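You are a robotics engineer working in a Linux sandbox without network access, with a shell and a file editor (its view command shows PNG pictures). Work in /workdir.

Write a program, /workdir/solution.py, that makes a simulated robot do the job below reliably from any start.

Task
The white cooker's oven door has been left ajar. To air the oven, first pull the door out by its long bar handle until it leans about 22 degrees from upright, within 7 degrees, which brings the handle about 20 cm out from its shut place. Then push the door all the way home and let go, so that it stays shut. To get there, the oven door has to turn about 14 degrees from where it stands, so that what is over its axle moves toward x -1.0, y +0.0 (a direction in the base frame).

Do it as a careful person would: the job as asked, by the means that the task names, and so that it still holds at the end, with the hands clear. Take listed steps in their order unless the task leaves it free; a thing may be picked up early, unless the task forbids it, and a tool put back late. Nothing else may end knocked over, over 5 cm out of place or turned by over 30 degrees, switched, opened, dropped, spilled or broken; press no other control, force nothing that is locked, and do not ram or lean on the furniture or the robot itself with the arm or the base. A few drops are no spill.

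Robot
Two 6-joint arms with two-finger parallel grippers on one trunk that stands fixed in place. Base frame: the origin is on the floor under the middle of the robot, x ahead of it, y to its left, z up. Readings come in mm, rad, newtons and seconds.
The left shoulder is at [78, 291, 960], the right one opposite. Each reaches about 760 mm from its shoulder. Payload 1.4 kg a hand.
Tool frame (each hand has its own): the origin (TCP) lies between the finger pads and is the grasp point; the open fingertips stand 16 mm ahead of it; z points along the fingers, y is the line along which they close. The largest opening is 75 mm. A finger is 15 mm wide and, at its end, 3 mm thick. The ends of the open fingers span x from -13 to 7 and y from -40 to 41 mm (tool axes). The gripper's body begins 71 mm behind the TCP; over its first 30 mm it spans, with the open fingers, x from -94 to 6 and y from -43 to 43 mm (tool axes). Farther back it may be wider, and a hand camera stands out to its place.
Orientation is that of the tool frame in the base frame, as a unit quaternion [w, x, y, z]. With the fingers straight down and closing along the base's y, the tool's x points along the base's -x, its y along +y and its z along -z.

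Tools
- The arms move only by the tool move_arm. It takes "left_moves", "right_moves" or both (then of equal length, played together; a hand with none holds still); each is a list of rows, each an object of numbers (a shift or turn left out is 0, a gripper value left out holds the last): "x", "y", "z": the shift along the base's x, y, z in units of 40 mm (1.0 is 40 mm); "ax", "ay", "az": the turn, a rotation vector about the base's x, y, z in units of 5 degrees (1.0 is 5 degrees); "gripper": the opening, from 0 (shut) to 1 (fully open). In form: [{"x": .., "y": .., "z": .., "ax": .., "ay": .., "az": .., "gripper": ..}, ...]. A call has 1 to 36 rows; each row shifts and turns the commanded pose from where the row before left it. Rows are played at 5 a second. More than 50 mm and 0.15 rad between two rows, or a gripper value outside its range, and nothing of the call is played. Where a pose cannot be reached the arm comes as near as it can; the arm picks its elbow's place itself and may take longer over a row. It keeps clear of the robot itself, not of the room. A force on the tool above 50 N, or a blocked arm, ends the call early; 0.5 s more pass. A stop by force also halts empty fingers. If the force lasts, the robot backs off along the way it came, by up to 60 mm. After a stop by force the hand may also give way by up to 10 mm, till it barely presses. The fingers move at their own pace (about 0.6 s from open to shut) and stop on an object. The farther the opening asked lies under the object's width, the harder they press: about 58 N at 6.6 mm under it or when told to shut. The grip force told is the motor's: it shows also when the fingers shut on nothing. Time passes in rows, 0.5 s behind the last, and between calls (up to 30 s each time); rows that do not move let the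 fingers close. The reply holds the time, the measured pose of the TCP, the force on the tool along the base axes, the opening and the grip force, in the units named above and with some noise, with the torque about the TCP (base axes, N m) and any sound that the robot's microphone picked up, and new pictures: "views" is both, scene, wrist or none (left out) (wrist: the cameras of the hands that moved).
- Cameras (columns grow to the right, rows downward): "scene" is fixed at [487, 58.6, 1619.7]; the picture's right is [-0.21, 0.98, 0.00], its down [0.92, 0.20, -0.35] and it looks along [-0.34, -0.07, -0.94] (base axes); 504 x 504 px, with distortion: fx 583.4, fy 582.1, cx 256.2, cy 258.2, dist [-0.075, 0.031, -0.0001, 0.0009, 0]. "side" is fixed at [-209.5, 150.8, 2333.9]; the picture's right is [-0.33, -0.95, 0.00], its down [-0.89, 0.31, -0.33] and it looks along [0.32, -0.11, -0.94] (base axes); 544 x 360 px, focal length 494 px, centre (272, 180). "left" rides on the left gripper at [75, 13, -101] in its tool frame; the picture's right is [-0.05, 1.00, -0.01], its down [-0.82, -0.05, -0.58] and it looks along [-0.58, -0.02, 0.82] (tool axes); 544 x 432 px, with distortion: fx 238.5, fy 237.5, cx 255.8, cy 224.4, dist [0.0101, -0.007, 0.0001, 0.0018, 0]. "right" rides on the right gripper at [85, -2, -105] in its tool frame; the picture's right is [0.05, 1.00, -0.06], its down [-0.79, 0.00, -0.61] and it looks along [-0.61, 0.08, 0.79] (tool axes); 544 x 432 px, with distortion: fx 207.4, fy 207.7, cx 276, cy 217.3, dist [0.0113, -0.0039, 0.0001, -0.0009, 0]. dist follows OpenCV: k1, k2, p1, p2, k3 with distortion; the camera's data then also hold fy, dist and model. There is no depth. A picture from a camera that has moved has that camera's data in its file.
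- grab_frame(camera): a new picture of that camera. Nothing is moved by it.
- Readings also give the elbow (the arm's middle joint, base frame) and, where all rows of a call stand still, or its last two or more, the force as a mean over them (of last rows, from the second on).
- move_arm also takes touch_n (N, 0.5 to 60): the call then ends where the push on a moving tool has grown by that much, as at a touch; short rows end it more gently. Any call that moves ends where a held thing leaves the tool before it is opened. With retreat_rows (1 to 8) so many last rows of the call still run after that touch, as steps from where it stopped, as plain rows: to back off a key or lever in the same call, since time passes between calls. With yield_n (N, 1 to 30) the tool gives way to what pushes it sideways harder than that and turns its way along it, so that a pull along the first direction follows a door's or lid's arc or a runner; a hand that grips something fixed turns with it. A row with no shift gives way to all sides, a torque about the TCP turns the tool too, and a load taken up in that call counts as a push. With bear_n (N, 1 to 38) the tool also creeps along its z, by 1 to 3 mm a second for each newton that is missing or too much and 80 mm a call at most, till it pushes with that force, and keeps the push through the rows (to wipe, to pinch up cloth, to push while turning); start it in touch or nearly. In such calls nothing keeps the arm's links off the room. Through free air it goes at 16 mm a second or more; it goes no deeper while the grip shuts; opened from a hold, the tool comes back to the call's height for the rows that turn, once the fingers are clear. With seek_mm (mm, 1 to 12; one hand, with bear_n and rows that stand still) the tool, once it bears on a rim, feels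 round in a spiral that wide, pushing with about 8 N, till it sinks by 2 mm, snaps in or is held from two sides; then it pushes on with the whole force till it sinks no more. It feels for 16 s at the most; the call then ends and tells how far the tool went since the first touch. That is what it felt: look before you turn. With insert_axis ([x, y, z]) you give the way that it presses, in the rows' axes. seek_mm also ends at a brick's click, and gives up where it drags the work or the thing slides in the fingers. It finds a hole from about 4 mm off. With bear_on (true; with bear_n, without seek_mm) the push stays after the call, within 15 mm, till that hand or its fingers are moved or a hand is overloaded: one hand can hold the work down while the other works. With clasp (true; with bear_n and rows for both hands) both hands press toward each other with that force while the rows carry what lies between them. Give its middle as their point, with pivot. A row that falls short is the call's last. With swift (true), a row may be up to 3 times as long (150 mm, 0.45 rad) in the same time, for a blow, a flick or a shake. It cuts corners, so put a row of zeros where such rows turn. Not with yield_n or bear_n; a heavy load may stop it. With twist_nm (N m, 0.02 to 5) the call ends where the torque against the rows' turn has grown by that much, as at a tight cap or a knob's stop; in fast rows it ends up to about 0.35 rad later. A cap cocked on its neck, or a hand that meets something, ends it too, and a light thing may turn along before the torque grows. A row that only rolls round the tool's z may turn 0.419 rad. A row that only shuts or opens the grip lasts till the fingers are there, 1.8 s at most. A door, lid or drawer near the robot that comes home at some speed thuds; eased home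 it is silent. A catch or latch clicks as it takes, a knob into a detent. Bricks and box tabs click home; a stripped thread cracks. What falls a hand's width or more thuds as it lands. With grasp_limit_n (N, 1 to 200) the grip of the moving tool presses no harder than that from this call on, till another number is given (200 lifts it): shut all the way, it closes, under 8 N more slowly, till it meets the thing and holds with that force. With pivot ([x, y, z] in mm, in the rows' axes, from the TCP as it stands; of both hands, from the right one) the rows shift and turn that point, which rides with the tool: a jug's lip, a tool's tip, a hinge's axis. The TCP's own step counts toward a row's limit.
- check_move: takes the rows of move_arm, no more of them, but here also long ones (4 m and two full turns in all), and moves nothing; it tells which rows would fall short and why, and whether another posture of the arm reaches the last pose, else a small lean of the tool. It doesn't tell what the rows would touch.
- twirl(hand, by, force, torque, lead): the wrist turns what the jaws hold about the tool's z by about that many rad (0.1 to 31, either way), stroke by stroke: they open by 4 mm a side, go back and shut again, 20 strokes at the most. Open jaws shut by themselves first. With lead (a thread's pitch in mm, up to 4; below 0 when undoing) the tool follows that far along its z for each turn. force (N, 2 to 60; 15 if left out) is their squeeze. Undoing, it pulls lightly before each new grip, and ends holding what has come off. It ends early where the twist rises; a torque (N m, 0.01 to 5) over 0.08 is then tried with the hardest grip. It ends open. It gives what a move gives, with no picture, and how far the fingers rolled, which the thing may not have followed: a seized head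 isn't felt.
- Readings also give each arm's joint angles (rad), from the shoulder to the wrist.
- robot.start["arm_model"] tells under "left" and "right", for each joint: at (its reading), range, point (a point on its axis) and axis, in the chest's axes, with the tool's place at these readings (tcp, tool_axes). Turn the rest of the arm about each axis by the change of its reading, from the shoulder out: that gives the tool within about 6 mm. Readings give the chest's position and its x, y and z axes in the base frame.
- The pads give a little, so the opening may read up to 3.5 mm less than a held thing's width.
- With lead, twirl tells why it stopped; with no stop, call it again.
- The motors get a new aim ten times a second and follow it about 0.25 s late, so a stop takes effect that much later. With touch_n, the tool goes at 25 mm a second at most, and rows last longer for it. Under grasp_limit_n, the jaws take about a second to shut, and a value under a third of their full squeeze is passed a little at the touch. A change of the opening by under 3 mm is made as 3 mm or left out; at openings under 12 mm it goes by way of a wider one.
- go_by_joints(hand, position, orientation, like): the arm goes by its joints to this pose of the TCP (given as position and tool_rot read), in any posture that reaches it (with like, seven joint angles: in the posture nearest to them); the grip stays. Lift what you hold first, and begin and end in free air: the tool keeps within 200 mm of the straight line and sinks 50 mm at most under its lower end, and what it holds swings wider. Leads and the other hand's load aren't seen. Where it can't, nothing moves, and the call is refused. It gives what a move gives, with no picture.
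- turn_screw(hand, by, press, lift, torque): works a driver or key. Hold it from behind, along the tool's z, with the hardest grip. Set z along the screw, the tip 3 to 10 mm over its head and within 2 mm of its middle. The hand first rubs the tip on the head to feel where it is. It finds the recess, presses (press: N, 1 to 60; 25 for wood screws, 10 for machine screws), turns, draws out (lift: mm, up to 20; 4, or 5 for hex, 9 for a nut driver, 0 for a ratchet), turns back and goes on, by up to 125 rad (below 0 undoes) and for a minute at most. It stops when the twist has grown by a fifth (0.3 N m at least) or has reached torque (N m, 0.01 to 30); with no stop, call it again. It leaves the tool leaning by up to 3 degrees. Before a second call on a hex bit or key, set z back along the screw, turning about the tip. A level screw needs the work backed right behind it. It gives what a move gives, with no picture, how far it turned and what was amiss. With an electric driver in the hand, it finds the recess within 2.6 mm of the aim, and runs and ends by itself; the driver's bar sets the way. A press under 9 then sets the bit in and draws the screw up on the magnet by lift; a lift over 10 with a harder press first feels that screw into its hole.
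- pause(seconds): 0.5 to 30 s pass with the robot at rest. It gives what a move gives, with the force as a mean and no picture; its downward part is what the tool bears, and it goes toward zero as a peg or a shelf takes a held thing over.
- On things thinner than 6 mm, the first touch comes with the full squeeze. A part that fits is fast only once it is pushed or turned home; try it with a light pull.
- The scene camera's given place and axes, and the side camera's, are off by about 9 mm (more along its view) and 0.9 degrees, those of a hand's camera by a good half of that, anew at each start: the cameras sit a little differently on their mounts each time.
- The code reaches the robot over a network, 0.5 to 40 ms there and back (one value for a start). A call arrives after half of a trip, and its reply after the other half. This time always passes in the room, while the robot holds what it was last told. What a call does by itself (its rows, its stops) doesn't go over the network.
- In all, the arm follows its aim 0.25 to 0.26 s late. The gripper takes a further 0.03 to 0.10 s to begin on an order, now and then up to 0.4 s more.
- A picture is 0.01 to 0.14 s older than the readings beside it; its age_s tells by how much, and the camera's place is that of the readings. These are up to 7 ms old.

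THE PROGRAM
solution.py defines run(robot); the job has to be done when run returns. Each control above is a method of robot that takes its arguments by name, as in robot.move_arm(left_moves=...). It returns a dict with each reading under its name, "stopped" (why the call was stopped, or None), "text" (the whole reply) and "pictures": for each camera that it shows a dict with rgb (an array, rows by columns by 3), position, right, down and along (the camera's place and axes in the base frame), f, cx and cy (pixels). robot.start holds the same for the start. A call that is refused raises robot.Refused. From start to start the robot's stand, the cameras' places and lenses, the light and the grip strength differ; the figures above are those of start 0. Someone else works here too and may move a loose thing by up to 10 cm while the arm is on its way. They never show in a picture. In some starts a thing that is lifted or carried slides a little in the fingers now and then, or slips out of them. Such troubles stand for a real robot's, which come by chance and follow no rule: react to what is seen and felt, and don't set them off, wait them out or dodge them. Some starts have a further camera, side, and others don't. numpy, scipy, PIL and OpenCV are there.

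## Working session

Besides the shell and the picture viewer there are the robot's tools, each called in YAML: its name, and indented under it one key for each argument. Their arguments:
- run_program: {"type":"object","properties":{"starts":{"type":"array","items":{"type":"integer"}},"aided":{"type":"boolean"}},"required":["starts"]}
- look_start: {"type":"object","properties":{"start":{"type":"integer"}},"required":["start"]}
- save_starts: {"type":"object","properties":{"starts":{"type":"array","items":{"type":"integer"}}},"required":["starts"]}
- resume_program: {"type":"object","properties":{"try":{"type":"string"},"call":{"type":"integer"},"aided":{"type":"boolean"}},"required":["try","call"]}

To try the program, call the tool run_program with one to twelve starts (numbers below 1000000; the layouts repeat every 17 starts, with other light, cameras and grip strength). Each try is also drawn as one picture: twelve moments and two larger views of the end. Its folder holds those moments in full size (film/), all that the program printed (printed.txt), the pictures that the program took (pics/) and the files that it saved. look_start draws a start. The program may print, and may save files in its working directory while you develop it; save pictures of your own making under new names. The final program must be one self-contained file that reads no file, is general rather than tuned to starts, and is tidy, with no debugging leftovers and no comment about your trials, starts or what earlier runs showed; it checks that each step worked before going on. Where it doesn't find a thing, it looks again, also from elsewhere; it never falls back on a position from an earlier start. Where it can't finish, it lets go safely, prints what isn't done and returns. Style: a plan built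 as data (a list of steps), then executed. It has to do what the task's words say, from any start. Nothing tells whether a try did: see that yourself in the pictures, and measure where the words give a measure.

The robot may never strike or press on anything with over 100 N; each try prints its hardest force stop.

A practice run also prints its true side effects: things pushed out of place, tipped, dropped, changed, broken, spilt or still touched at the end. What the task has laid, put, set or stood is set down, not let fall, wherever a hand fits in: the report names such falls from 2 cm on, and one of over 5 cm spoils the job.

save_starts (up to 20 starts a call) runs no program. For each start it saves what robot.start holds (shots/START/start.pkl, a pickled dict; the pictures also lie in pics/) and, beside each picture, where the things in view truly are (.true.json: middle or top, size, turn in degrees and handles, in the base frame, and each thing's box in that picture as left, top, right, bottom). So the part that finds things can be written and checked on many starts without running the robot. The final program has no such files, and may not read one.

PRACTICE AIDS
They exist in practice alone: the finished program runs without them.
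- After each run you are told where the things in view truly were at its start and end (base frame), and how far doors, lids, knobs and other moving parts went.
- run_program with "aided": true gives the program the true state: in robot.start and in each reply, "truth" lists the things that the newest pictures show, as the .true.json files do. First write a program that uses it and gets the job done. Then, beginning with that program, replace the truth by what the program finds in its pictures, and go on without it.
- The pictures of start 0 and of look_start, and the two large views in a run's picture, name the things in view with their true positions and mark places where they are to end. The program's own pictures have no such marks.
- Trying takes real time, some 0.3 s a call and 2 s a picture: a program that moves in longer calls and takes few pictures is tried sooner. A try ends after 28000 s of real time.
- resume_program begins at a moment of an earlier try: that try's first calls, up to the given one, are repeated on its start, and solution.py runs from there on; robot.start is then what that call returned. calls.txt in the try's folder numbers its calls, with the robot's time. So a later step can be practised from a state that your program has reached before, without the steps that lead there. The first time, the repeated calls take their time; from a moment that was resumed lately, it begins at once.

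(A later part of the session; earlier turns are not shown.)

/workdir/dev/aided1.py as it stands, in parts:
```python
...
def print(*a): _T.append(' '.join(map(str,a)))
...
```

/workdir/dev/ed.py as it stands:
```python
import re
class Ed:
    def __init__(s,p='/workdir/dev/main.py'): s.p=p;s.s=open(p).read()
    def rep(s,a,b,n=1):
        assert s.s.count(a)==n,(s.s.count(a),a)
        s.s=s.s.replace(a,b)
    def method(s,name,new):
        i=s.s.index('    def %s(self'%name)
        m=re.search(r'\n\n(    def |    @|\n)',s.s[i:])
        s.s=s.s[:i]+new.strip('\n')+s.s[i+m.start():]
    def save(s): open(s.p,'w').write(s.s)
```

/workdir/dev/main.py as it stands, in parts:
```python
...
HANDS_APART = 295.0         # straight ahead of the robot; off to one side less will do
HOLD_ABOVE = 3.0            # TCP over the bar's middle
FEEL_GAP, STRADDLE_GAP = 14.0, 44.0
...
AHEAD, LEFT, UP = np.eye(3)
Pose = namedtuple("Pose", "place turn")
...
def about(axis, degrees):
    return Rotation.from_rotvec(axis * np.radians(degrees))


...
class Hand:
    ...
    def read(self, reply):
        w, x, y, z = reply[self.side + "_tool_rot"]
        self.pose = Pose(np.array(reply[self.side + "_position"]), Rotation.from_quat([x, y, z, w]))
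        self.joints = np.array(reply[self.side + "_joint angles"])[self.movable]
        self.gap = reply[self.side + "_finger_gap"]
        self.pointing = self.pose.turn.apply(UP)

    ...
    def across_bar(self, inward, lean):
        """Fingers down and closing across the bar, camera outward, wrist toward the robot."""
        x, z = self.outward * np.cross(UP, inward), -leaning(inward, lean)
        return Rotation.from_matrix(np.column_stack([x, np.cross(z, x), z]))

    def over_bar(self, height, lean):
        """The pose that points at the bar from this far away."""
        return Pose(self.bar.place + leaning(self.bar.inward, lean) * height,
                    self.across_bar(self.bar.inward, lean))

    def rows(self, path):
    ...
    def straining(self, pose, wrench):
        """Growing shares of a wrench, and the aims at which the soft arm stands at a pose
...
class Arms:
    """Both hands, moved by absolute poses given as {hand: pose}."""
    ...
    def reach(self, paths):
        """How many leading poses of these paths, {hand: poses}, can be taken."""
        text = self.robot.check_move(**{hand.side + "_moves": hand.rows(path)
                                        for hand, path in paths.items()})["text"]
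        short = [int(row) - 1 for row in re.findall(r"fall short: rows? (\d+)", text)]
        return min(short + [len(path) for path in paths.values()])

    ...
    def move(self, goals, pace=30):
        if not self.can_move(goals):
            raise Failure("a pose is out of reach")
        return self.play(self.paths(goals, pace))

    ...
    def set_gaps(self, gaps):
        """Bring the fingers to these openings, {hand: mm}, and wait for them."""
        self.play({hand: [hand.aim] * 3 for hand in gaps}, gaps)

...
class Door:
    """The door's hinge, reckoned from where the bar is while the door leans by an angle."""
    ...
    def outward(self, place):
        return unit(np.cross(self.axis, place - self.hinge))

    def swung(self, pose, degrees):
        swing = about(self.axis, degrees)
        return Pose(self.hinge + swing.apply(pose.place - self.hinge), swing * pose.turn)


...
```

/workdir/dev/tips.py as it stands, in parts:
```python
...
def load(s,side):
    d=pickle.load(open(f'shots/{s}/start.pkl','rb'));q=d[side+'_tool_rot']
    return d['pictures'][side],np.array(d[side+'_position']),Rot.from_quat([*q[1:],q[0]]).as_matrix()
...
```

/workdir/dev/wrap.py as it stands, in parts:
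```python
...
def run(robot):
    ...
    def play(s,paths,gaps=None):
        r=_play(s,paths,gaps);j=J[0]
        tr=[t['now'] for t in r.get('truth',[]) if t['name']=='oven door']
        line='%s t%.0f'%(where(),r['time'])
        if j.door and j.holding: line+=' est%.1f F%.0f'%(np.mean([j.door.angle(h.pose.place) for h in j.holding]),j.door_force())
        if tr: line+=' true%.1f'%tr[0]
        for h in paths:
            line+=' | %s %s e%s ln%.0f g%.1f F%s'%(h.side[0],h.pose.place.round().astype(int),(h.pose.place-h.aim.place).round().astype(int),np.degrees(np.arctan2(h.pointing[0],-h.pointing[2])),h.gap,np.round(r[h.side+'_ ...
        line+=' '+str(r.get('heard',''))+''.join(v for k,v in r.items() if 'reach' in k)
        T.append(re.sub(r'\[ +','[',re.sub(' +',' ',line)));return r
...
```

View /workdir/runs/015_start118/film.png

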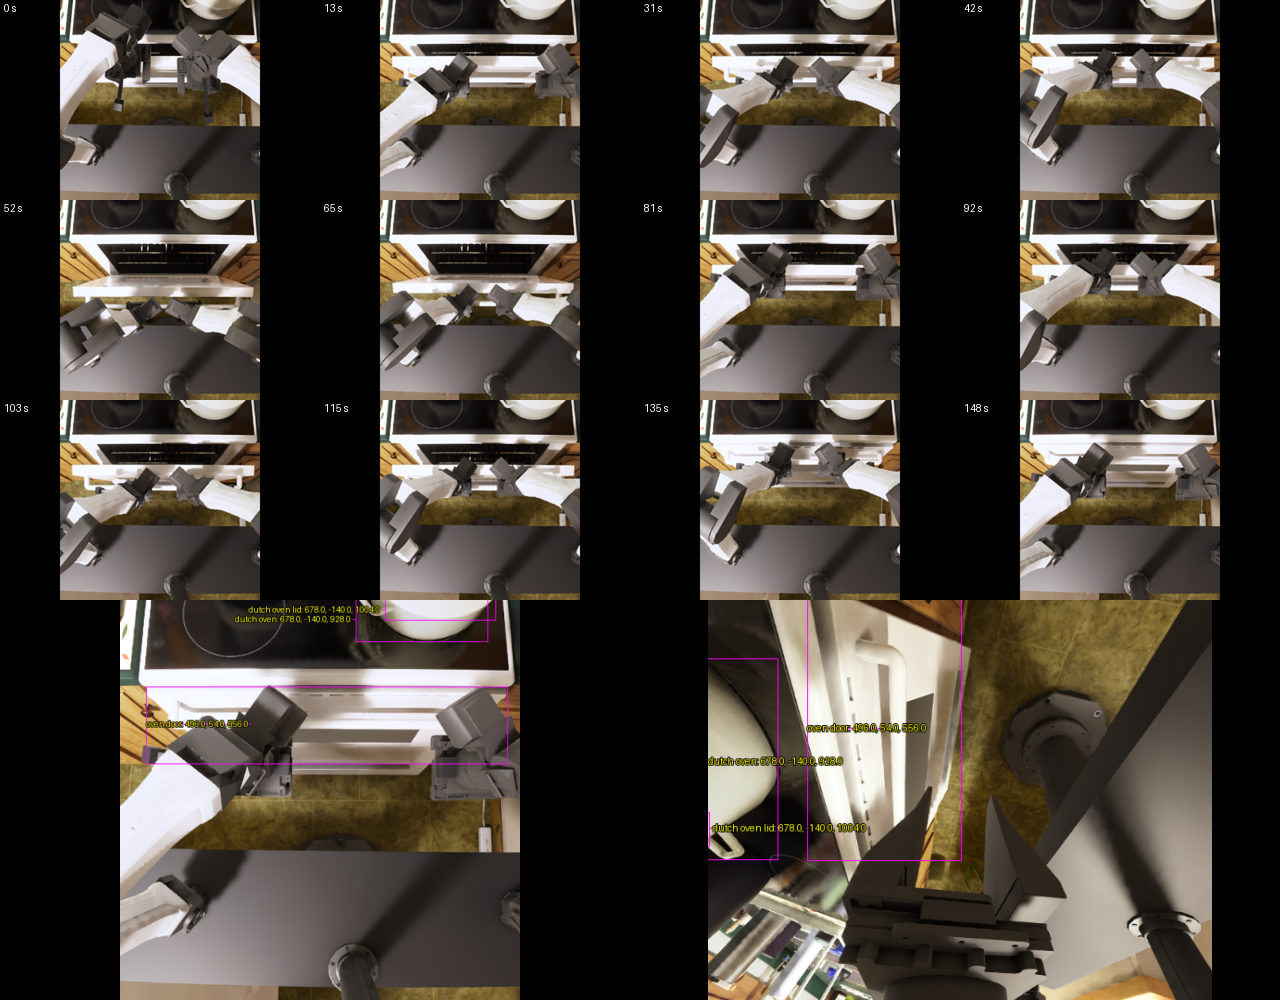

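```bash
cd /workdir && tail -3 runs/015_start118/calls.txt && cat > dev/probe_apart.py <<'EOF'

def run(robot):
    import pickle
    st=dict(robot.start)
    if 'arm_model' not in st: print('no model', list(st))
    if 'pictures' not in st or 'left' not in st['pictures']:
        st['pictures']={s:robot.grab_frame(camera=s)['pictures'][s] for s in ('left','right')}
    class R:
        start=st
        def __getattr__(s,k): return getattr(robot,k)
    arms=Arms(R());L,Rr=arms.hands
    arms.set_gaps(dict.fromkeys(arms.hands,21))
    door=Door(np.array([353,50,789.]),AHEAD,8)
    def pose(h,lean,roll,x=250):
        p=np.array([x,189. if h is L else -92.,751])
        return Pose(p,about(AHEAD,-h.outward*roll)*h.across_bar(AHEAD,lean))
    arms.move({L:Pose(np.array([280,260,850.]),L.across_bar(AHEAD,16)),Rr:Pose(np.array([280,-110,850.]),Rr.across_bar(AHEAD,16))})
    for lean,roll,F,G in [(21,0,0,0),(16,0,0,0),(16,0,7,0),(16,0,13,0),(16,0,20,0),(11,0,13,0),(16,6,0,0),(16,6,13,0),(16,6,20,0),(16,0,13,.4),(16,0,20,.4),(16,3,13,0)]:
        goals={}
        for h in arms.hands:
            p=door.swung(pose(h,lean,roll),-2)
            w=np.r_[-door.outward(p.place)*F+LEFT*h.outward*G*F,0,0,0]
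            goals[h]=h.straining(p,w)[1][-1]
        try:
            far=Pose(goals[L].place+LEFT*75,goals[L].turn)
            arms.move({L:far}); arms.move({Rr:goals[Rr]})
            n=arms.reach({L:[Pose(far.place-LEFT*4*(i+1),far.turn) for i in range(35)]})
            print(lean,roll,F,G,'margin',4*n-75,goals[L].place.round(),goals[Rr].place.round())
        except Failure as f: print(lean,roll,F,G,'fail',f)
EOF
cat dev/main.py dev/probe_apart.py > solution.py
```

```text
272 146.4 s move_arm
273 146.4 s check_move
274 148.1 s move_arm
```

```bash
cd /workdir && python - <<'EOF'
import pickle,numpy as np
s=pickle.load(open('shots/16/start.pkl','rb'))
def lit(x):
    if isinstance(x,dict): return {k:lit(v) for k,v in x.items()}
    if isinstance(x,np.ndarray): return x.tolist()
    return x
src=open('dev/probe_apart.py').read().replace("if 'arm_model' not in st: print('no model', list(st))","st.setdefault('arm_model',%r)"%lit(s['arm_model']))
open('solution.py','w').write(open('dev/main.py').read()+src)
EOF
```

```text
(no output)
```

resume_program:
  try: "015_start118"
  call: 274
  aided: true

```text
start 118: the program ran to its end; ended at 177 s after 65 calls; force stops 0; side effects: none; picture: runs/016_start118/film.png
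truly, at the start (base frame, mm): oven door middle [456.0, 54.0, 555.0], turned to 8.0 degrees (shut 0.0, open 88.0); dutch oven lid middle [678.0, -140.0, 1004.0], turned -90.0 degrees; dutch oven middle [678.0, -140.0, 928.0], turned -55.0 degrees
truly, at the end (base frame, mm): oven door middle [496.0, 54.0, 556.0], turned to -0.0 degrees (shut 0.0, open 88.0); dutch oven middle [678.0, -140.0, 928.0], turned -55.0 degrees; dutch oven lid middle [678.0, -140.0, 1004.0], turned -90.0 degrees; flask lid middle [634.0, 555.0, 898.0], turned -90.0 degrees
truly, parts that move: oven door turns from 0 (shut) to 88 (open) degrees: 8 at the start, -0 to 20.3 on the way, -0 at the end; upper oven rack slides from 0 (shut) to 272 (open) mm: 0 at the start, 0 to 0 on the way, 0 at the end
21 0 0 0 margin 21 [267. 189. 759.] [267. -92. 759.]
16 0 0 0 margin 25 [267. 189. 759.] [267. -92. 759.]
16 0 7 0 margin 17 [309. 172. 777.] [302. -78. 775.]
16 0 13 0 margin 9 [342. 159. 799.] [330. -68. 794.]
16 0 20 0 margin 1 [378. 148. 830.] [361. -60. 820.]
11 0 13 0 margin 9 [347. 159. 796.] [334. -67. 791.]
16 6 0 0 margin 57 [267. 189. 759.] [267. -92. 759.]
16 6 13 0 margin 41 [349. 158. 805.] [334. -65. 798.]
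16 6 20 0 margin 37 [387. 146. 840.] [368. -56. 827.]
16 0 13 0.4 margin 25 [328. 189. 792.] [ 318. -104.  787.]
16 0 20 0.4 margin 29 [356. 193. 816.] [ 343. -113.  806.]
16 3 13 0 margin 25 [346. 158. 802.] [332. -67. 796.]
```

```bash
cd /workdir && python - <<'EOF'
import sys; sys.path.insert(0,'dev')
from ed import Ed
e=Ed()
e.rep('''            wrench = np.r_[self.door.outward(hand.pose.place) * way * force, self.door.axis * torque]
''','''            direction = self.door.outward(hand.pose.place) + self.door.axis * hand.outward * BRACING
            wrench = np.r_[direction * way * force, self.door.axis * torque]
''')
e.rep('''ATTEMPTS = 4
''','''BRACING = 0.4               # share of it put along the bar, which keeps the wrists apart
ATTEMPTS = 4
''')
e.save()
import numpy as np
print(np.cross([1,0,0],[0,0,1]))
EOF
cat dev/main.py dev/wrap.py > solution.py
```

```text
[ 0 -1  0]
```

run_program:
  starts: [118,108,106,111,113,135]
  aided: true

```text
start 118: the program ran to its end; ended at 93 s after 174 calls; force stops 0; side effects: none; picture: runs/017_start118/film.png
truly, at the start (base frame, mm): oven door middle [456.0, 54.0, 555.0], turned to 8.0 degrees (shut 0.0, open 88.0); dutch oven lid middle [678.0, -140.0, 1004.0], turned -90.0 degrees; dutch oven middle [678.0, -140.0, 928.0], turned -55.0 degrees
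truly, at the end (base frame, mm): oven door middle [496.0, 54.0, 556.0], turned to -0.0 degrees (shut 0.0, open 88.0); dutch oven lid middle [678.0, -140.0, 1004.0], turned -90.0 degrees; dutch oven middle [678.0, -140.0, 928.0], turned -55.0 degrees
truly, parts that move: oven door turns from 0 (shut) to 88 (open) degrees: 8 at the start, -0 to 20.8 on the way, -0 at the end; upper oven rack slides from 0 (shut) to 272 (open) mm: 0 at the start, 0 to 0 on the way, 0 at the end
At its widest the door leaned 21.1 degrees.
The oven is aired and its door is shut.

start 108: the program ran to its end; ended at 89 s after 161 calls; force stops 0; side effects: none; picture: runs/017_start108/film.png
truly, at the start (base frame, mm): oven door middle [412.0, 5.0, 585.0], turned to 8.0 degrees (shut 0.0, open 88.0); dutch oven lid middle [611.0, -213.0, 1038.0], turned -96.0 degrees; dutch oven middle [611.0, -213.0, 960.0], turned -61.0 degrees
truly, at the end (base frame, mm): oven door middle [452.0, 1.0, 585.0], turned to -0.0 degrees (shut 0.0, open 88.0); dutch oven lid middle [611.0, -213.0, 1038.0], turned -96.0 degrees; dutch oven middle [611.0, -213.0, 960.0], turned -61.0 degrees
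truly, parts that move: oven door turns from 0 (shut) to 88 (open) degrees: 8 at the start, -0 to 17.3 on the way, -0 at the end; narrow base cabinet door turns from 0 (shut) to 100 (open) degrees: 0 at the start, 0 to 0 on the way, 0 at the end; upper oven rack slides from 0 (shut) to 273 (open) mm: 0 at the start, 0 to 0 on the way, 0 at the end
At its widest the door leaned 16.9 degrees.
The oven is aired and its door is shut.

start 106: the program ran to its end; ended at 101 s after 176 calls; force stops 0; side effects: none; picture: runs/017_start106/film.png
truly, at the start (base frame, mm): oven door middle [431.0, 46.0, 584.0], turned to 8.0 degrees (shut 0.0, open 88.0); dutch oven middle [632.0, -170.0, 959.0], turned -61.0 degrees; dutch oven lid middle [632.0, -170.0, 1037.0], turned -96.0 degrees
truly, at the end (base frame, mm): oven door middle [471.0, 42.0, 585.0], turned to 0.0 degrees (shut 0.0, open 88.0); dutch oven middle [632.0, -170.0, 959.0], turned -61.0 degrees; dutch oven lid middle [632.0, -170.0, 1037.0], turned -96.0 degrees
truly, parts that move: oven door turns from 0 (shut) to 88 (open) degrees: 8 at the start, -0 to 18.1 on the way, 0 at the end; upper oven rack slides from 0 (shut) to 273 (open) mm: 0 at the start, 0 to 0 on the way, 0 at the end
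At its widest the door leaned 17.8 degrees.
The oven is aired and its door is shut.

start 111: the program ran to its end; ended at 91 s after 161 calls; force stops 0; side effects: none; picture: runs/017_start111/film.png
truly, at the start (base frame, mm): oven door middle [452.0, 123.0, 569.0], turned to 8.0 degrees (shut 0.0, open 88.0); flask lid middle [589.0, 640.0, 911.0], turned -85.0 degrees; dutch oven middle [691.0, -54.0, 944.0], turned -50.0 degrees; dutch oven lid middle [691.0, -54.0, 1020.0], turned -85.0 degrees
truly, at the end (base frame, mm): oven door middle [493.0, 126.0, 569.0], turned to -0.0 degrees (shut 0.0, open 88.0); dutch oven middle [691.0, -54.0, 944.0], turned -50.0 degrees; dutch oven lid middle [691.0, -54.0, 1020.0], turned -85.0 degrees
truly, parts that move: oven door turns from 0 (shut) to 88 (open) degrees: 8 at the start, -0 to 20.3 on the way, -0 at the end; upper oven rack slides from 0 (shut) to 274 (open) mm: 0 at the start, 0 to 0 on the way, 0 at the end; end base cabinet drawer slides from 0 (shut) to 402 (open) mm: 0 at the start, 0 to 0 on the way, 0 at the end
At its widest the door leaned 20.5 degrees.
The oven is aired and its door is shut.

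start 113: the program ran to its end; ended at 98 s after 172 calls; force stops 0; side effects: none; picture: runs/017_start113/film.png
truly, at the start (base frame, mm): oven door middle [499.0, 108.0, 599.0], turned to 8.0 degrees (shut 0.0, open 88.0)
truly, at the end (base frame, mm): oven door middle [541.0, 113.0, 599.0], turned to -0.0 degrees (shut 0.0, open 88.0)
truly, parts that move: oven door turns from 0 (shut) to 88 (open) degrees: 8 at the start, -0 to 22.4 on the way, -0 at the end; upper oven rack slides from 0 (shut) to 286 (open) mm: 0 at the start, 0 to 0 on the way, 0 at the end
At its widest the door leaned 22.3 degrees.
The oven is aired and its door is shut.

start 135: the program ran to its end; ended at 102 s after 208 calls; force stops 0; side effects: none; picture: runs/017_start135/film.png
truly, at the start (base frame, mm): oven door middle [456.0, 54.0, 555.0], turned to 8.0 degrees (shut 0.0, open 88.0); dutch oven lid middle [678.0, -140.0, 1004.0], turned -90.0 degrees; dutch oven middle [678.0, -140.0, 928.0], turned -55.0 degrees
truly, at the end (base frame, mm): oven door middle [496.0, 54.0, 556.0], turned to -0.0 degrees (shut 0.0, open 88.0); dutch oven lid middle [678.0, -140.0, 1004.0], turned -90.0 degrees; dutch oven middle [678.0, -140.0, 928.0], turned -55.0 degrees
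truly, parts that move: oven door turns from 0 (shut) to 88 (open) degrees: 8 at the start, -0 to 20.7 on the way, -0 at the end; upper oven rack slides from 0 (shut) to 272 (open) mm: 0 at the start, 0 to 0 on the way, 0 at the end
At its widest the door leaned 21.1 degrees.
The oven is aired and its door is shut.
```

```bash
cd /workdir && grep -c "other arm" runs/017_*/trace.txt; for s in 118 135 108; do echo == $s; grep -E "pull_open|ease_back|push_home|lean_away" runs/017_start$s/trace.txt | grep -v short | cut -c1-200; done
```

```text
runs/017_start106/trace.txt:0
runs/017_start108/trace.txt:0
runs/017_start111/trace.txt:0
runs/017_start113/trace.txt:0
runs/017_start118/trace.txt:5
runs/017_start135/trace.txt:0
== 118
pull_open/swing t41 est8.3 F27 true8.1 | l [349 189 787] e[19 -1 4] ln9 g21.1 F[10 1 0] | r [352 -92 787] e[19 2 5] ln9 g21.4 F[8 1 2] 
pull_open/swing t43 est11.7 F8 true11.2 | l [318 189 780] e[56 1 10] ln5 g21.1 F[6 5 1] | r [322 -93 779] e[48 -7 10] ln5 g21.4 F[6 -4 1] 
pull_open/swing t44 est13.8 F16 true13.5 | l [300 188 773] e[18 1 5] ln8 g21.1 F[4 1 2] | r [304 -92 773] e[16 -3 5] ln8 g21.1 F[8 2 1] 
pull_open/swing t46 est16.6 F17 true16.2 | l [276 188 764] e[25 2 8] ln10 g21.1 F[6 2 3] | r [280 -92 764] e[22 -7 7] ln10 g21.1 F[6 0 2] 
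pull_open/swing t47 est19.3 F16 true18.9 | l [253 188 754] e[23 3 8] ln13 g21.1 F[5 3 2] | r [258 -92 754] e[21 -10 8] ln13 g21.1 F[5 -2 2] 
pull_open/swing t48 est20.5 F15 true20.0 | l [244 188 750] e[2 1 1] ln14 g21.1 F[2 0 0] | r [247 -92 749] e[30 -10 11] ln14 g21.1 F[8 -6 3] 
pull_open/swing t50 est21.3 F12 true20.8 | l [236 188 746] e[17 4 6] ln15 g21.1 F[5 4 2] | r [241 -92 746] e[17 -11 7] ln15 g21.1 F[6 -4 0] 
pull_open/relax t50 est21.1 F1 true20.8 | l [238 188 747] e[2 1 1] ln15 g21.1 F[3 -1 -1] | r [243 -93 747] e[2 -1 1] ln15 g21.1 F[0 -2 0] 
pull_open/relax t51 est21.1 F-1 true20.8 | l [238 188 747] e[0 0 0] ln15 g21.1 F[2 0 0] | r [243 -93 747] e[0 0 0] ln15 g21.1 F[2 0 0] 
ease_back/relax t52 est21.1 F-0 true20.8 | l [238 188 747] e[0 0 0] ln15 g21.1 F[2 -1 0] | r [243 -93 747] e[0 0 0] ln15 g21.1 F[2 0 0] 
ease_back/relax t53 est21.1 F-0 true20.8 | l [238 188 747] e[0 0 0] ln15 g21.1 F[3 0 0] | r [243 -93 747] e[0 0 0] ln15 g21.1 F[0 -1 0] 
ease_back/swing t54 est20.9 F-25 true20.8 | l [239 189 748] e[-15 1 -7] ln10 g21.4 F[-5 0 -2] | r [245 -94 748] e[-15 -1 -7] ln11 g21.4 F[-7 -3 0] 
ease_back/swing t56 est19.0 F-21 true19.2 | l [255 190 755] e[-55 -1 -28] ln13 g21.1 F[-7 -5 0] | r [260 -95 755] e[-48 10 -26] ln13 g21.4 F[-9 3 0] 
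ease_back/swing t57 est16.7 F-25 true16.8 | l [274 190 764] e[-48 -1 -23] ln12 g21.1 F[-9 -4 0] | r [280 -95 764] e[-41 8 -20] ln12 g21.4 F[-8 7 0] 
ease_back/swing t59 est13.1 F-22 true13.3 | l [306 191 777] e[-51 -1 -27] ln13 g21.1 F[-9 -2 -5] | r [310 -95 776] e[-42 9 -23] ln13 g21.4 F[-8 0 0] 
ease_back/swing t60 est9.8 F-22 true10.0 | l [335 191 787] e[-51 -2 -29] ln14 g21.1 F[-9 -2 -4] | r [339 -95 786] e[-42 8 -23] ln13 g21.4 F[-9 -1 0] 
ease_back/relax t61 est10.0 F-0 true10.0 | l [333 191 786] e[-2 0 -1] ln14 g21.1 F[4 -4 0] | r [336 -93 785] e[-3 2 0] ln13 g21.1 F[1 1 2] 
ease_back/relax t62 est10.1 F-1 true10.0 | l [333 191 786] e[0 0 0] ln14 g21.1 F[3 -3 -1] | r [336 -93 785] e[-1 0 0] ln13 g21.1 F[0 -2 0] 
lean_away/regrip t64 true10.0 | l [332 190 785] e[0 -1 0] ln14 g28.1 F[1 0 -1] | r [336 -93 785] e[0 0 0] ln13 g28.1 F[0 0 0] 
lean_away/regrip t65 true10.0 | l [331 192 785] e[-2 1 -1] ln24 g28.1 F[4 -2 -2] | r [334 -93 782] e[-1 0 -3] ln24 g28.1 F[4 3 -2] 
lean_away/regrip t66 true10.0 | l [331 192 784] e[-3 3 -1] ln24 g28.1 F[0 0 -1] | r [335 -93 784] e[-1 -1 -4] ln24 g28.1 F[1 1 -2] 
lean_away/regrip t66 true10.0 | l [332 191 785] e[-4 4 -2] ln24 g28.1 F[-3 2 0] 
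lean_away/regrip t68 true10.0 | l [331 191 785] e[-4 3 -2] ln24 g21.1 F[0 2 -1] | r [335 -93 784] e[-1 -1 -4] ln25 g21.1 F[1 0 1] 
push_home/swing t69 est9.9 F-24 true9.9 | l [333 192 785] e[-18 1 -7] ln21 g21.1 F[-6 0 0] | r [338 -95 785] e[-16 -1 -7] ln22 g21.1 F[-10 -1 0] 
push_home/swing t72 est8.0 F-21 true8.3 | l [349 193 791] e[-56 -2 -42] ln24 g21.1 F[-9 -1 -5] | r [355 -95 790] e[-47 8 -35] ln24 g21.1 F[-10 1 -6] 
push_home/swing t72 est5.5 F-19 true5.7 | l [373 193 797] e[-45 -3 -37] ln25 g21.4 F[-5 0 -8] | r [378 -95 795] e[-38 9 -30] ln25 g21.4 F[-10 -3 -3] 
push_home/swing t74 est2.3 F-15 true2.5 | l [401 194 802] e[-38 -5 -35] ln27 g21.4 F[-2 0 -10] | r [406 -95 801] e[-31 9 -28] ln26 g21.4 F[-8 -4 -3] 
push_home/swing t75 est0.1 F-23 true0.2 | l [422 194 805] e[-35 -5 -30] ln27 g21.1 F[-6 0 -5] | r [426 -95 804] e[-30 8 -24] ln26 g21.1 F[-7 0 -4] click
push_home/swing t76 est-0.3 F-42 true-0.0 | l [426 195 805] e[-52 -6 -32] ln24 g21.1 F[-12 -6 1] | r [430 -96 804] e[-48 9 -27] ln24 g21.1 F[-14 0 -2] 
push_home/swing t77 est-0.4 F-46 true-0.0 | l [426 195 805] e[-57 -7 -32] ln21 g21.4 F[-18 -2 1] | r [430 -96 803] e[-52 9 -26] ln21 g21.4 F[-17 0 -1] 
push_home/relax t78 est-0.1 F-0 true-0.0 | l [424 194 804] e[-2 -1 -1] ln21 g21.1 F[0 -2 1] | r [428 -94 803] e[-3 2 -1] ln20 g21.1 F[-4 -2 4] 
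push_home/relax t79 est-0.0 F-0 true-0.0 | l [424 194 804] e[0 0 0] ln20 g21.1 F[1 -2 0] | r [427 -93 803] e[-1 1 0] ln20 g21.1 F[-2 -1 2] 
== 135
pull_open/swing t42 est8.7 F24 true8.6 | l [346 188 784] e[16 -1 3] ln9 g21.5 F[6 0 1] | r [348 -92 788] e[15 2 4] ln8 g21.1 F[8 1 0] 
pull_open/swing t44 est12.2 F19 true11.6 | l [315 188 775] e[48 1 13] ln10 g21.5 F[7 3 3] | r [318 -92 780] e[41 -7 12] ln9 g21.5 F[8 -3 3] 
pull_open/swing t46 est14.8 F16 true14.4 | l [292 187 767] e[34 1 11] ln12 g21.5 F[7 1 1] | r [295 -92 772] e[30 -8 10] ln13 g21.1 F[6 0 -1] 
pull_open/swing t47 est17.5 F15 true17.1 | l [269 187 757] e[24 2 8] ln15 g21.1 F[3 2 3] | r [272 -92 763] e[21 -8 8] ln15 g21.1 F[7 1 2] 
pull_open/swing t48 est20.0 F16 true19.5 | l [248 186 748] e[20 4 8] ln17 g21.1 F[4 4 2] | r [251 -92 753] e[18 -10 8] ln18 g21.1 F[7 -1 2] 
pull_open/swing t49 est21.0 F27 true20.5 | l [240 186 744] e[16 4 7] ln18 g21.1 F[7 1 2] | r [243 -92 750] e[15 -7 7] ln19 g21.1 F[5 -3 0] 
pull_open/swing t50 est21.2 F23 true20.7 | l [239 186 743] e[10 2 5] ln19 g21.1 F[3 3 1] | r [242 -92 749] e[12 -4 6] ln19 g21.1 F[6 -6 2] 
pull_open/swing t51 est21.2 F25 true20.7 | l [239 186 743] e[10 2 5] ln19 g21.1 F[4 2 2] | r [242 -92 749] e[12 -3 6] ln19 g21.1 F[5 -3 0] 
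pull_open/swing t52 est21.2 F25 true20.7 | l [239 186 743] e[10 2 5] ln19 g21.1 F[3 1 0] | r [242 -92 749] e[12 -3 6] ln19 g21.1 F[5 -3 0] 
pull_open/swing t53 est21.2 F25 true20.7 | l [239 186 743] e[10 1 5] ln19 g21.1 F[4 1 0] | r [242 -92 749] e[12 -3 6] ln19 g21.1 F[3 -4 1] 
pull_open/swing t53 est21.2 F24 true20.7 | l [239 186 743] e[10 1 5] ln19 g21.1 F[3 2 -1] | r [242 -92 749] e[12 -3 6] ln19 g21.1 F[3 -3 1] 
pull_open/relax t54 est21.0 F4 true20.7 | l [240 188 743] e[1 1 0] ln19 g21.1 F[-1 0 0] | r [244 -93 749] e[2 -1 0] ln19 g21.1 F[1 0 0] 
pull_open/relax t55 est20.9 F3 true20.7 | l [240 188 743] e[0 0 0] ln19 g21.1 F[-2 -2 0] | r [245 -94 749] e[1 0 0] ln19 g21.1 F[-1 0 0] 
ease_back/relax t56 est20.9 F-0 true20.7 | l [240 188 743] e[0 0 0] ln19 g21.1 F[-2 -3 0] | r [245 -94 749] e[0 0 0] ln19 g21.1 F[-3 1 0] 
ease_back/relax t56 est20.9 F-0 true20.7 | l [240 188 743] e[0 0 0] ln19 g21.1 F[-1 -3 0] | r [245 -94 749] e[0 0 0] ln19 g21.1 F[-3 2 0] 
ease_back/swing t58 est20.7 F-14 true20.6 | l [243 188 744] e[-14 0 -8] ln13 g21.1 F[-6 0 -1] | r [246 -94 750] e[-15 0 -7] ln14 g21.1 F[-6 0 0] 
ease_back/swing t59 est20.3 F-15 true20.3 | l [246 188 745] e[-41 -1 -21] ln13 g21.1 F[-5 -5 -3] | r [250 -95 751] e[-38 5 -20] ln14 g21.1 F[-10 3 0] 
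ease_back/swing t60 est19.9 F-14 true20.0 | l [249 188 746] e[-51 -1 -28] ln14 g21.1 F[-6 -5 0] | r [253 -95 753] e[-47 8 -26] ln14 g21.1 F[-10 5 0] 
ease_back/swing t62 est17.9 F-11 true18.0 | l [266 189 755] e[-53 -3 -34] ln18 g21.1 F[-7 -6 0] | r [270 -95 762] e[-47 14 -30] ln18 g21.1 F[-7 5 0] 
ease_back/swing t63 est16.0 F-13 true16.0 | l [282 189 762] e[-27 0 -14] ln16 g21.1 F[-7 1 1] | r [286 -94 768] e[-25 4 -12] ln16 g21.1 F[-5 3 1] 
ease_back/swing t64 est14.0 F-15 true14.1 | l [299 189 768] e[-33 0 -16] ln14 g21.1 F[-8 1 0] | r [303 -95 774] e[-30 3 -14] ln14 g21.1 F[-8 0 0] 
ease_back/swing t66 est11.9 F-17 true12.1 | l [318 190 775] e[-42 0 -20] ln13 g21.1 F[-10 -2 -4] | r [320 -95 781] e[-37 4 -18] ln12 g21.1 F[-9 2 0] 
ease_back/relax t67 est12.1 F0 true12.1 | l [316 189 774] e[-2 0 -1] ln12 g21.1 F[-2 1 1] | r [318 -94 780] e[-2 1 -1] ln11 g21.1 F[-2 -1 1] 
ease_back/relax t68 est12.1 F0 true12.1 | l [316 189 774] e[0 0 0] ln12 g21.1 F[-1 0 -1] | r [318 -94 780] e[0 0 0] ln11 g21.1 F[-3 -3 1] 
lean_away/regrip t69 true12.1 | l [316 189 774] e[0 0 0] ln12 g28.1 F[-2 1 0] | r [318 -95 781] e[0 -1 1] ln11 g28.1 F[-2 -1 -1] 
lean_away/regrip t71 true12.1 | l [315 189 772] e[0 0 -1] ln26 g28.1 F[3 -1 -1] | r [318 -95 779] e[0 -1 -1] ln26 g28.1 F[2 4 -2] 
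lean_away/regrip t72 true12.1 | l [316 189 773] e[1 0 -1] ln26 g21.1 F[3 -2 0] | r [318 -94 779] e[0 0 -1] ln26 g21.5 F[2 2 0] 
push_home/swing t73 est12.0 F-12 true12.1 | l [317 191 772] e[-12 2 -5] ln22 g21.1 F[-7 0 0] | r [320 -96 779] e[-11 -2 -4] ln22 g21.5 F[-7 -1 -1] 
push_home/swing t74 est11.8 F-19 true12.0 | l [319 191 773] e[-40 1 -23] ln23 g21.1 F[-9 -2 0] | r [321 -96 779] e[-35 2 -20] ln22 g21.1 F[-9 1 -2] 
push_home/swing t76 est11.1 F-13 true11.4 | l [325 192 775] e[-52 0 -36] ln23 g21.1 F[-6 -3 0] | r [327 -97 781] e[-45 6 -30] ln22 g21.1 F[-11 0 -3] 
push_home/swing t77 est9.7 F-21 true9.9 | l [338 192 779] e[-37 -1 -23] ln22 g21.1 F[-8 -3 -5] | r [340 -96 785] e[-32 5 -19] ln21 g21.1 F[-9 1 -6] 
push_home/swing t78 est7.5 F-18 true7.9 | l [357 192 784] e[-51 -3 -36] ln21 g21.1 F[-9 -2 -6] | r [359 -97 790] e[-44 7 -30] ln20 g21.1 F[-12 -1 -7] 
push_home/swing t79 est5.2 F-7 true5.5 | l [378 192 789] e[-45 -3 -32] ln21 g21.1 F[-5 -1 -8] | r [379 -96 795] e[-40 8 -26] ln19 g21.5 F[-8 0 -5] 
push_home/swing t81 est3.5 F-1 true3.8 | l [393 192 791] e[-21 -1 -13] ln20 g21.1 F[-1 -1 -4] | r [394 -96 797] e[-19 3 -11] ln17 g21.1 F[-5 -1 -4] 
push_home/swing t82 est2.1 F-1 true2.3 | l [406 192 793] e[-4 -1 -2] ln18 g21.1 F[-1 0 0] | r [408 -96 799] e[-3 0 -2] ln15 g21.1 F[-5 -2 -4] 
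push_home/swing t83 est0.6 F-4 true0.8 | l [419 192 795] e[0 0 0] ln17 g21.1 F[-1 1 -3] | r [421 -96 801] e[-4 1 -1] ln14 g21.1 F[-5 -1 -2] 
push_home/swing t84 est-0.3 F-13 true-0.0 | l [428 193 796] e[-18 -1 -7] ln15 g21.1 F[-9 0 -1] | r [429 -96 802] e[-17 1 -5] ln11 g21.1 F[-10 -2 -2] click
push_home/swing t85 est-0.3 F-19 true-0.0 | l [428 193 795] e[-26 -1 -7] ln11 g21.1 F[-13 1 1] | r [430 -96 802] e[-25 2 -6] ln7 g21.5 F[-11 -1 -3] 
push_home/relax t86 est-0.2 F8 true-0.0 | l [427 192 796] e[-1 -1 0] ln11 g21.1 F[-2 0 -3] | r [428 -96 802] e[-1 1 0] ln7 g21.5 F[-4 -2 0] 
push_home/relax t87 est-0.2 F-0 true-0.0 | l [426 192 795] e[0 0 0] ln11 g21.1 F[-2 1 1] | r [428 -96 802] e[0 0 0] ln7 g21.1 F[-4 -2 -1] 
== 108
pull_open/swing t39 est9.4 F23 true9.3 | l [323 256 819] e[11 -2 3] ln7 g21.3 F[9 -3 0] | r [295 1 820] e[9 1 4] ln6 g21.3 F[7 3 2] 
pull_open/swing t42 est12.6 F12 true12.2 | l [293 257 810] e[61 -4 14] ln9 g21.3 F[6 1 2] | r [267 5 812] e[33 -24 8] ln8 g21.3 F[10 -1 4] 
pull_open/swing t43 est15.0 F11 true14.8 | l [271 260 803] e[31 -1 11] ln12 g21.3 F[4 3 5] | r [245 7 805] e[17 -16 5] ln11 g21.3 F[9 2 2] 
pull_open/swing t44 est17.2 F15 true17.2 | r [225 9 796] e[8 -7 3] ln14 g21.3 F[2 -2 0] | l [252 261 795] e[23 -2 9] ln14 g21.3 F[5 0 3] 
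pull_open/swing t45 est17.3 F18 true17.3 | r [224 9 796] e[7 -5 3] ln14 g21.3 F[3 -1 1] | l [251 262 795] e[22 -2 8] ln14 g21.3 F[6 1 3] 
pull_open/swing t46 est17.3 F17 true17.3 | r [224 9 796] e[7 -5 3] ln14 g21.3 F[2 -2 1] | l [251 262 795] e[22 -2 8] ln14 g21.3 F[5 2 2] 
pull_open/relax t46 est17.2 F0 true17.3 | r [226 8 796] e[1 -1 0] ln14 g21.3 F[1 1 0] | l [252 263 795] e[1 1 1] ln15 g21.3 F[0 1 0] 
pull_open/relax t47 est17.2 F0 true17.3 | r [226 8 796] e[0 0 0] ln14 g21.3 F[0 0 0] | l [252 263 795] e[0 0 0] ln15 g21.3 F[1 -1 -1] 
ease_back/relax t48 est17.1 F0 true17.3 | r [226 8 796] e[1 0 0] ln14 g21.3 F[0 5 0] | l [252 263 796] e[0 0 0] ln15 g21.3 F[0 -1 0] 
ease_back/relax t49 est17.1 F-0 true17.3 | r [226 8 796] e[0 0 0] ln14 g21.3 F[-2 1 0] | l [252 263 796] e[0 0 0] ln15 g21.3 F[0 -1 0] 
ease_back/swing t50 est16.4 F-25 true16.7 | r [233 6 798] e[-11 1 -5] ln12 g21.3 F[-6 -3 0] | l [258 264 797] e[-11 2 -6] ln11 g21.3 F[-10 1 0] 
ease_back/swing t53 est14.0 F-30 true14.5 | r [255 2 806] e[-44 28 -21] ln11 g21.3 F[-8 3 0] | l [281 264 806] e[-80 6 -44] ln11 g21.3 F[-12 -2 1] 
ease_back/swing t55 est10.0 F-23 true10.5 | r [290 -2 818] e[-43 33 -22] ln11 g21.3 F[-7 4 -1] | l [316 260 819] e[-84 0 -54] ln13 g21.3 F[-9 -5 0] 
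ease_back/relax t57 est10.4 F-2 true10.4 | r [287 1 818] e[-3 3 0] ln11 g21.3 F[3 4 -1] | l [313 258 818] e[-4 -2 -2] ln12 g21.3 F[0 0 4] 
ease_back/relax t57 est10.4 F1 true10.4 | r [287 1 818] e[0 0 0] ln10 g21.3 F[0 2 0] | l [313 257 817] e[0 -1 0] ln12 g21.3 F[-1 2 2] 
lean_away/regrip t59 true10.4 | r [287 1 818] e[0 0 0] ln10 g29.3 F[1 0 1] | l [313 257 818] e[0 -1 0] ln12 g29.3 F[0 0 1] 
lean_away/regrip t60 true10.4 | r [287 -1 814] e[1 -2 -3] ln25 g29.3 F[3 4 0] | l [312 257 816] e[0 0 -1] ln25 g29.3 F[4 -1 0] 
lean_away/regrip t60 true10.4 | r [285 -1 815] e[0 -4 -6] ln25 g29.3 F[1 1 -3] 
lean_away/regrip t61 true10.4 | r [286 1 818] e[0 -3 -6] ln25 g29.3 F[0 -2 -2] 
lean_away/regrip t62 true10.4 | r [285 1 817] e[-1 -3 -6] ln25 g21.3 F[0 -2 0] | l [312 257 817] e[0 0 -1] ln25 g21.3 F[3 -1 0] 
push_home/swing t63 est10.0 F-23 true10.1 | r [291 0 817] e[-8 0 -3] ln24 g21.3 F[-6 -2 0] | l [316 258 817] e[-9 2 -4] ln22 g21.3 F[-9 0 3] 
push_home/swing t66 est8.8 F-24 true9.2 | r [301 -3 821] e[-41 27 -26] ln24 g21.3 F[-10 6 -2] | l [327 259 821] e[-71 5 -58] ln24 g21.3 F[-11 -2 0] 
push_home/swing t68 est6.6 F-22 true6.8 | r [322 -6 826] e[-38 28 -25] ln22 g21.3 F[-8 2 -4] | l [348 257 828] e[-66 0 -57] ln24 g21.3 F[-9 -4 -6] 
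push_home/swing t69 est3.7 F-15 true3.8 | r [349 -8 831] e[-30 25 -22] ln22 g21.3 F[-6 0 -4] | l [375 254 834] e[-55 -2 -51] ln26 g21.3 F[-4 -2 -6] 
push_home/swing t70 est1.1 F-13 true0.9 | r [374 -11 834] e[-21 17 -15] ln22 g21.3 F[-7 -4 -2] | l [400 251 837] e[-37 -2 -35] ln26 g21.3 F[-6 -1 -7] 
push_home/swing t71 est0.1 F-45 true-0.0 | r [384 -12 835] e[-32 16 -15] ln21 g21.3 F[-15 -2 -2] | l [409 250 837] e[-45 -1 -32] ln25 g21.3 F[-16 -1 0] click
push_home/swing t72 est-0.0 F-53 true-0.0 | r [385 -12 834] e[-42 17 -15] ln19 g21.3 F[-18 -2 -3] | l [410 250 837] e[-53 0 -31] ln22 g21.3 F[-20 0 3] 
push_home/relax t73 est0.2 F-2 true-0.0 | r [382 -11 835] e[-3 2 0] ln19 g21.3 F[3 6 2] | l [407 248 836] e[-3 -2 -1] ln22 g21.3 F[0 0 2] 
push_home/relax t74 est0.3 F-3 true-0.0 | r [382 -10 834] e[0 0 0] ln19 g21.3 F[0 1 -2] | l [407 248 836] e[0 0 0] ln22 g21.3 F[1 0 0] 
```

```bash
cd /workdir && grep -n -B1 -A1 "other arm" runs/017_start118/trace.txt | cut -c1-220; grep -c "other arm" runs/01[35]_*/trace.txt | grep -v ":0"
```

```text
49-pull_open/swing t47 est19.3 F16 true18.9 | l [253 188 754] e[23 3 8] ln13 g21.1 F[5 3 2] | r [258 -92 754] e[21 -10 8] ln13 g21.1 F[5 -2 2] 
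50:  short pull_open/room ['left'] 7/14 ['the arm would meet the other arm']
51-  short pull_open/room ['right'] 13/14 ["the arm would meet the robot's body"]
52:  short pull_open/swing ['left'] 2/8 ['the arm would meet the other arm']
53-  short pull_open/swing ['right'] 13/19 ["the arm would meet the robot's body"]
54-pull_open/swing t48 est20.5 F15 true20.0 | l [244 188 750] e[2 1 1] ln14 g21.1 F[2 0 0] | r [247 -92 749] e[30 -10 11] ln14 g21.1 F[8 -6 3] 
55:  short pull_open/room ['left'] 5/14 ['the arm would meet the other arm']
56-  short pull_open/room ['right'] 8/14 ["the arm would meet the robot's body"]
57-pull_open/swing t50 est21.3 F12 true20.8 | l [236 188 746] e[17 4 6] ln15 g21.1 F[5 4 2] | r [241 -92 746] e[17 -11 7] ln15 g21.1 F[6 -4 0] 
58:  short pull_open/room ['left'] 3/14 ['the arm would meet the other arm']
59-  short pull_open/room ['right'] 7/14 ["the arm would meet the robot's body"]
--
63-ease_back/relax t53 est21.1 F-0 true20.8 | l [238 188 747] e[0 0 0] ln15 g21.1 F[3 0 0] | r [243 -93 747] e[0 0 0] ln15 g21.1 F[0 -1 0] 
64:  short ease_back/swing ['right'] 0/1 ['the arm would meet the other arm']
65-ease_back/swing t54 est20.9 F-25 true20.8 | l [239 189 748] e[-15 1 -7] ln10 g21.4 F[-5 0 -2] | r [245 -94 748] e[-15 -1 -7] ln11 g21.4 F[-7 -3 0] 
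runs/013_start14/trace.txt:6
runs/013_start7/trace.txt:1
runs/015_start112/trace.txt:1
runs/015_start118/trace.txt:10
```

```bash
cd /workdir && python - <<'EOF'
import sys; sys.path.insert(0,'dev')
from ed import Ed
e=Ed()
e.rep('''            direction = self.door.outward(hand.pose.place) + self.door.axis * hand.outward * BRACING
            wrench = np.r_[direction * way * force, self.door.axis * torque]
''','''            wrench = np.r_[self.door.outward(hand.pose.place) * way * force, self.door.axis * torque]
''')
e.rep('''BRACING = 0.4               # share of it put along the bar, which keeps the wrists apart
''','')
e.rep('''HOLD_ABOVE = 3.0 ''','''SPLAY = 5.0                 # sideways lean of each hand, which keeps the wrists apart
HOLD_ABOVE = 3.0 ''')
e.rep('''                    self.across_bar(self.bar.inward, lean))
''','''                    self.across_bar(self.bar.inward, lean) * about(LEFT, -SPLAY))
''')
e.save()
e=Ed('/workdir/dev/wrap.py')
e.rep("ln%.0f g%.1f","ln%.0f sp%.0f g%.1f")
e.rep("-h.pointing[2])),h.gap","-h.pointing[2])),-np.degrees(np.arcsin(h.pose.turn.apply(AHEAD)[2])),h.gap")
e.save()
EOF
cat dev/main.py dev/wrap.py > solution.py
```

```text
(no output)
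```

run_program:
  starts: [118,108,106,14,113,112]
  aided: true

```text
start 118: the program ran to its end; ended at 113 s after 224 calls; force stops 8, the hardest at 56 N; side effects: range door is still touched; picture: runs/018_start118/film.png
truly, at the start (base frame, mm): oven door middle [456.0, 54.0, 555.0], turned to 8.0 degrees (shut 0.0, open 88.0); dutch oven lid middle [678.0, -140.0, 1004.0], turned -90.0 degrees; dutch oven middle [678.0, -140.0, 928.0], turned -55.0 degrees
truly, at the end (base frame, mm): oven door middle [492.0, 54.0, 556.0], turned to 0.8 degrees (shut 0.0, open 88.0); dutch oven lid middle [678.0, -140.0, 1004.0], turned -90.0 degrees; dutch oven middle [678.0, -140.0, 928.0], turned -55.0 degrees; flask lid middle [634.0, 555.0, 898.0], turned -90.0 degrees
truly, parts that move: oven door turns from 0 (shut) to 88 (open) degrees: 8 at the start, 0.3 to 20.4 on the way, 0.8 at the end; upper oven rack slides from 0 (shut) to 272 (open) mm: 0 at the start, 0 to 0 on the way, 0 at the end
Could not push the door home: the arm stopped in row 3 (left hand): the force on the tool passed its limit at 52 N (the readings are from after the stop); the commanded pose is now the measured one.
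Could not take the hands away: the arm stopped in row 5 (left hand): the force on the tool passed its limit at 56 N (the readings are from after the stop); the commanded pose is now the measured one.
Could not bring the hands to rest: the arm stopped in row 4 (left hand): the force on the tool passed its limit at 52 N (the readings are from after the stop); the commanded pose is now the measured one.
Could not take the hands away: the arm stopped in row 4 (left hand): the force on the tool passed its limit at 50 N (the readings are from after the stop); the commanded pose is now the measured one.
Could not bring the hands to rest: the arm stopped in row 3 (left hand): the force on the tool passed its limit at 52 N (the readings are from after the stop); the commanded pose is now the measured one.
Could not take the hands away: the arm stopped in row 3 (left hand): the force on the tool passed its limit at 52 N (the readings are from after the stop); the commanded pose is now the measured one.
Could not bring the hands to rest: the arm stopped in row 3 (left hand): the force on the tool passed its limit at 53 N (the readings are from after the stop); the commanded pose is now the measured one.
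Could not take the hands away: the arm stopped in row 4 (left hand): the force on the tool passed its limit at 55 N (the readings are from after the stop); the commanded pose is now the measured one.
At its widest the door leaned 20.6 degrees.
Not done: shutting the door.

start 108: the program ran to its end; ended at 92 s after 165 calls; force stops 0; side effects: none; picture: runs/018_start108/film.png
truly, at the start (base frame, mm): oven door middle [412.0, 5.0, 585.0], turned to 8.0 degrees (shut 0.0, open 88.0); dutch oven lid middle [611.0, -213.0, 1038.0], turned -96.0 degrees; dutch oven middle [611.0, -213.0, 960.0], turned -61.0 degrees
truly, at the end (base frame, mm): oven door middle [452.0, 1.0, 585.0], turned to -0.0 degrees (shut 0.0, open 88.0); dutch oven lid middle [611.0, -213.0, 1038.0], turned -96.0 degrees; dutch oven middle [611.0, -213.0, 960.0], turned -61.0 degrees
truly, parts that move: oven door turns from 0 (shut) to 88 (open) degrees: 8 at the start, -0 to 17.3 on the way, -0 at the end; narrow base cabinet door turns from 0 (shut) to 100 (open) degrees: 0 at the start, 0 to 0 on the way, 0 at the end; upper oven rack slides from 0 (shut) to 273 (open) mm: 0 at the start, 0 to 0 on the way, 0 at the end
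At its widest the door leaned 16.6 degrees.
The oven is aired and its door is shut.

start 106: the program ran to its end; ended at 101 s after 165 calls; force stops 0; side effects: none; picture: runs/018_start106/film.png
truly, at the start (base frame, mm): oven door middle [431.0, 46.0, 584.0], turned to 8.0 degrees (shut 0.0, open 88.0); dutch oven middle [632.0, -170.0, 959.0], turned -61.0 degrees; dutch oven lid middle [632.0, -170.0, 1037.0], turned -96.0 degrees
truly, at the end (base frame, mm): oven door middle [471.0, 42.0, 585.0], turned to -0.0 degrees (shut 0.0, open 88.0); dutch oven middle [632.0, -170.0, 959.0], turned -61.0 degrees; dutch oven lid middle [632.0, -170.0, 1037.0], turned -96.0 degrees
truly, parts that move: oven door turns from 0 (shut) to 88 (open) degrees: 8 at the start, -0 to 18.3 on the way, -0 at the end; upper oven rack slides from 0 (shut) to 273 (open) mm: 0 at the start, 0 to 0 on the way, 0 at the end
At its widest the door leaned 18.1 degrees.
The oven is aired and its door is shut.

start 14: the program ran to its end; ended at 93 s after 182 calls; force stops 0; side effects: none; picture: runs/018_start14/film.png
truly, at the start (base frame, mm): oven door middle [453.0, 47.0, 595.0], turned to 8.0 degrees (shut 0.0, open 88.0); dutch oven middle [687.0, -154.0, 986.0], turned -54.0 degrees; dutch oven lid middle [687.0, -154.0, 1066.0], turned -89.0 degrees
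truly, at the end (base frame, mm): oven door middle [494.0, 47.0, 596.0], turned to -0.0 degrees (shut 0.0, open 88.0); dutch oven middle [687.0, -154.0, 986.0], turned -54.0 degrees; dutch oven lid middle [687.0, -154.0, 1066.0], turned -89.0 degrees
truly, parts that move: oven door turns from 0 (shut) to 88 (open) degrees: 8 at the start, -0 to 19.7 on the way, -0 at the end
At its widest the door leaned 19.8 degrees.
The oven is aired and its door is shut.

start 113: the program ran to its end; ended at 102 s after 171 calls; force stops 0; side effects: none; picture: runs/018_start113/film.png
truly, at the start (base frame, mm): oven door middle [499.0, 108.0, 599.0], turned to 8.0 degrees (shut 0.0, open 88.0)
truly, at the end (base frame, mm): oven door middle [541.0, 113.0, 599.0], turned to -0.0 degrees (shut 0.0, open 88.0)
truly, parts that move: oven door turns from 0 (shut) to 88 (open) degrees: 8 at the start, -0 to 22 on the way, -0 at the end; upper oven rack slides from 0 (shut) to 286 (open) mm: 0 at the start, 0 to 0 on the way, 0 at the end
At its widest the door leaned 22.0 degrees.
The oven is aired and its door is shut.

start 112: the program ran to its end; ended at 97 s after 157 calls; force stops 0; side effects: none; picture: runs/018_start112/film.png
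truly, at the start (base frame, mm): oven door middle [453.0, 107.0, 567.0], turned to 8.0 degrees (shut 0.0, open 88.0); dutch oven lid middle [669.0, -88.0, 1013.0], turned -90.0 degrees; dutch oven middle [669.0, -88.0, 937.0], turned -55.0 degrees
truly, at the end (base frame, mm): oven door middle [493.0, 107.0, 568.0], turned to -0.0 degrees (shut 0.0, open 88.0); dutch oven lid middle [669.0, -88.0, 1013.0], turned -90.0 degrees; dutch oven middle [669.0, -88.0, 937.0], turned -55.0 degrees
truly, parts that move: oven door turns from 0 (shut) to 88 (open) degrees: 8 at the start, -0 to 19.7 on the way, -0 at the end; upper oven rack slides from 0 (shut) to 269 (open) mm: 0 at the start, 0 to 0 on the way, 0 at the end; end base cabinet drawer slides from 0 (shut) to 394 (open) mm: 0 at the start, 0 to 0 on the way, 0 at the end
At its widest the door leaned 19.6 degrees.
The oven is aired and its door is shut.
```

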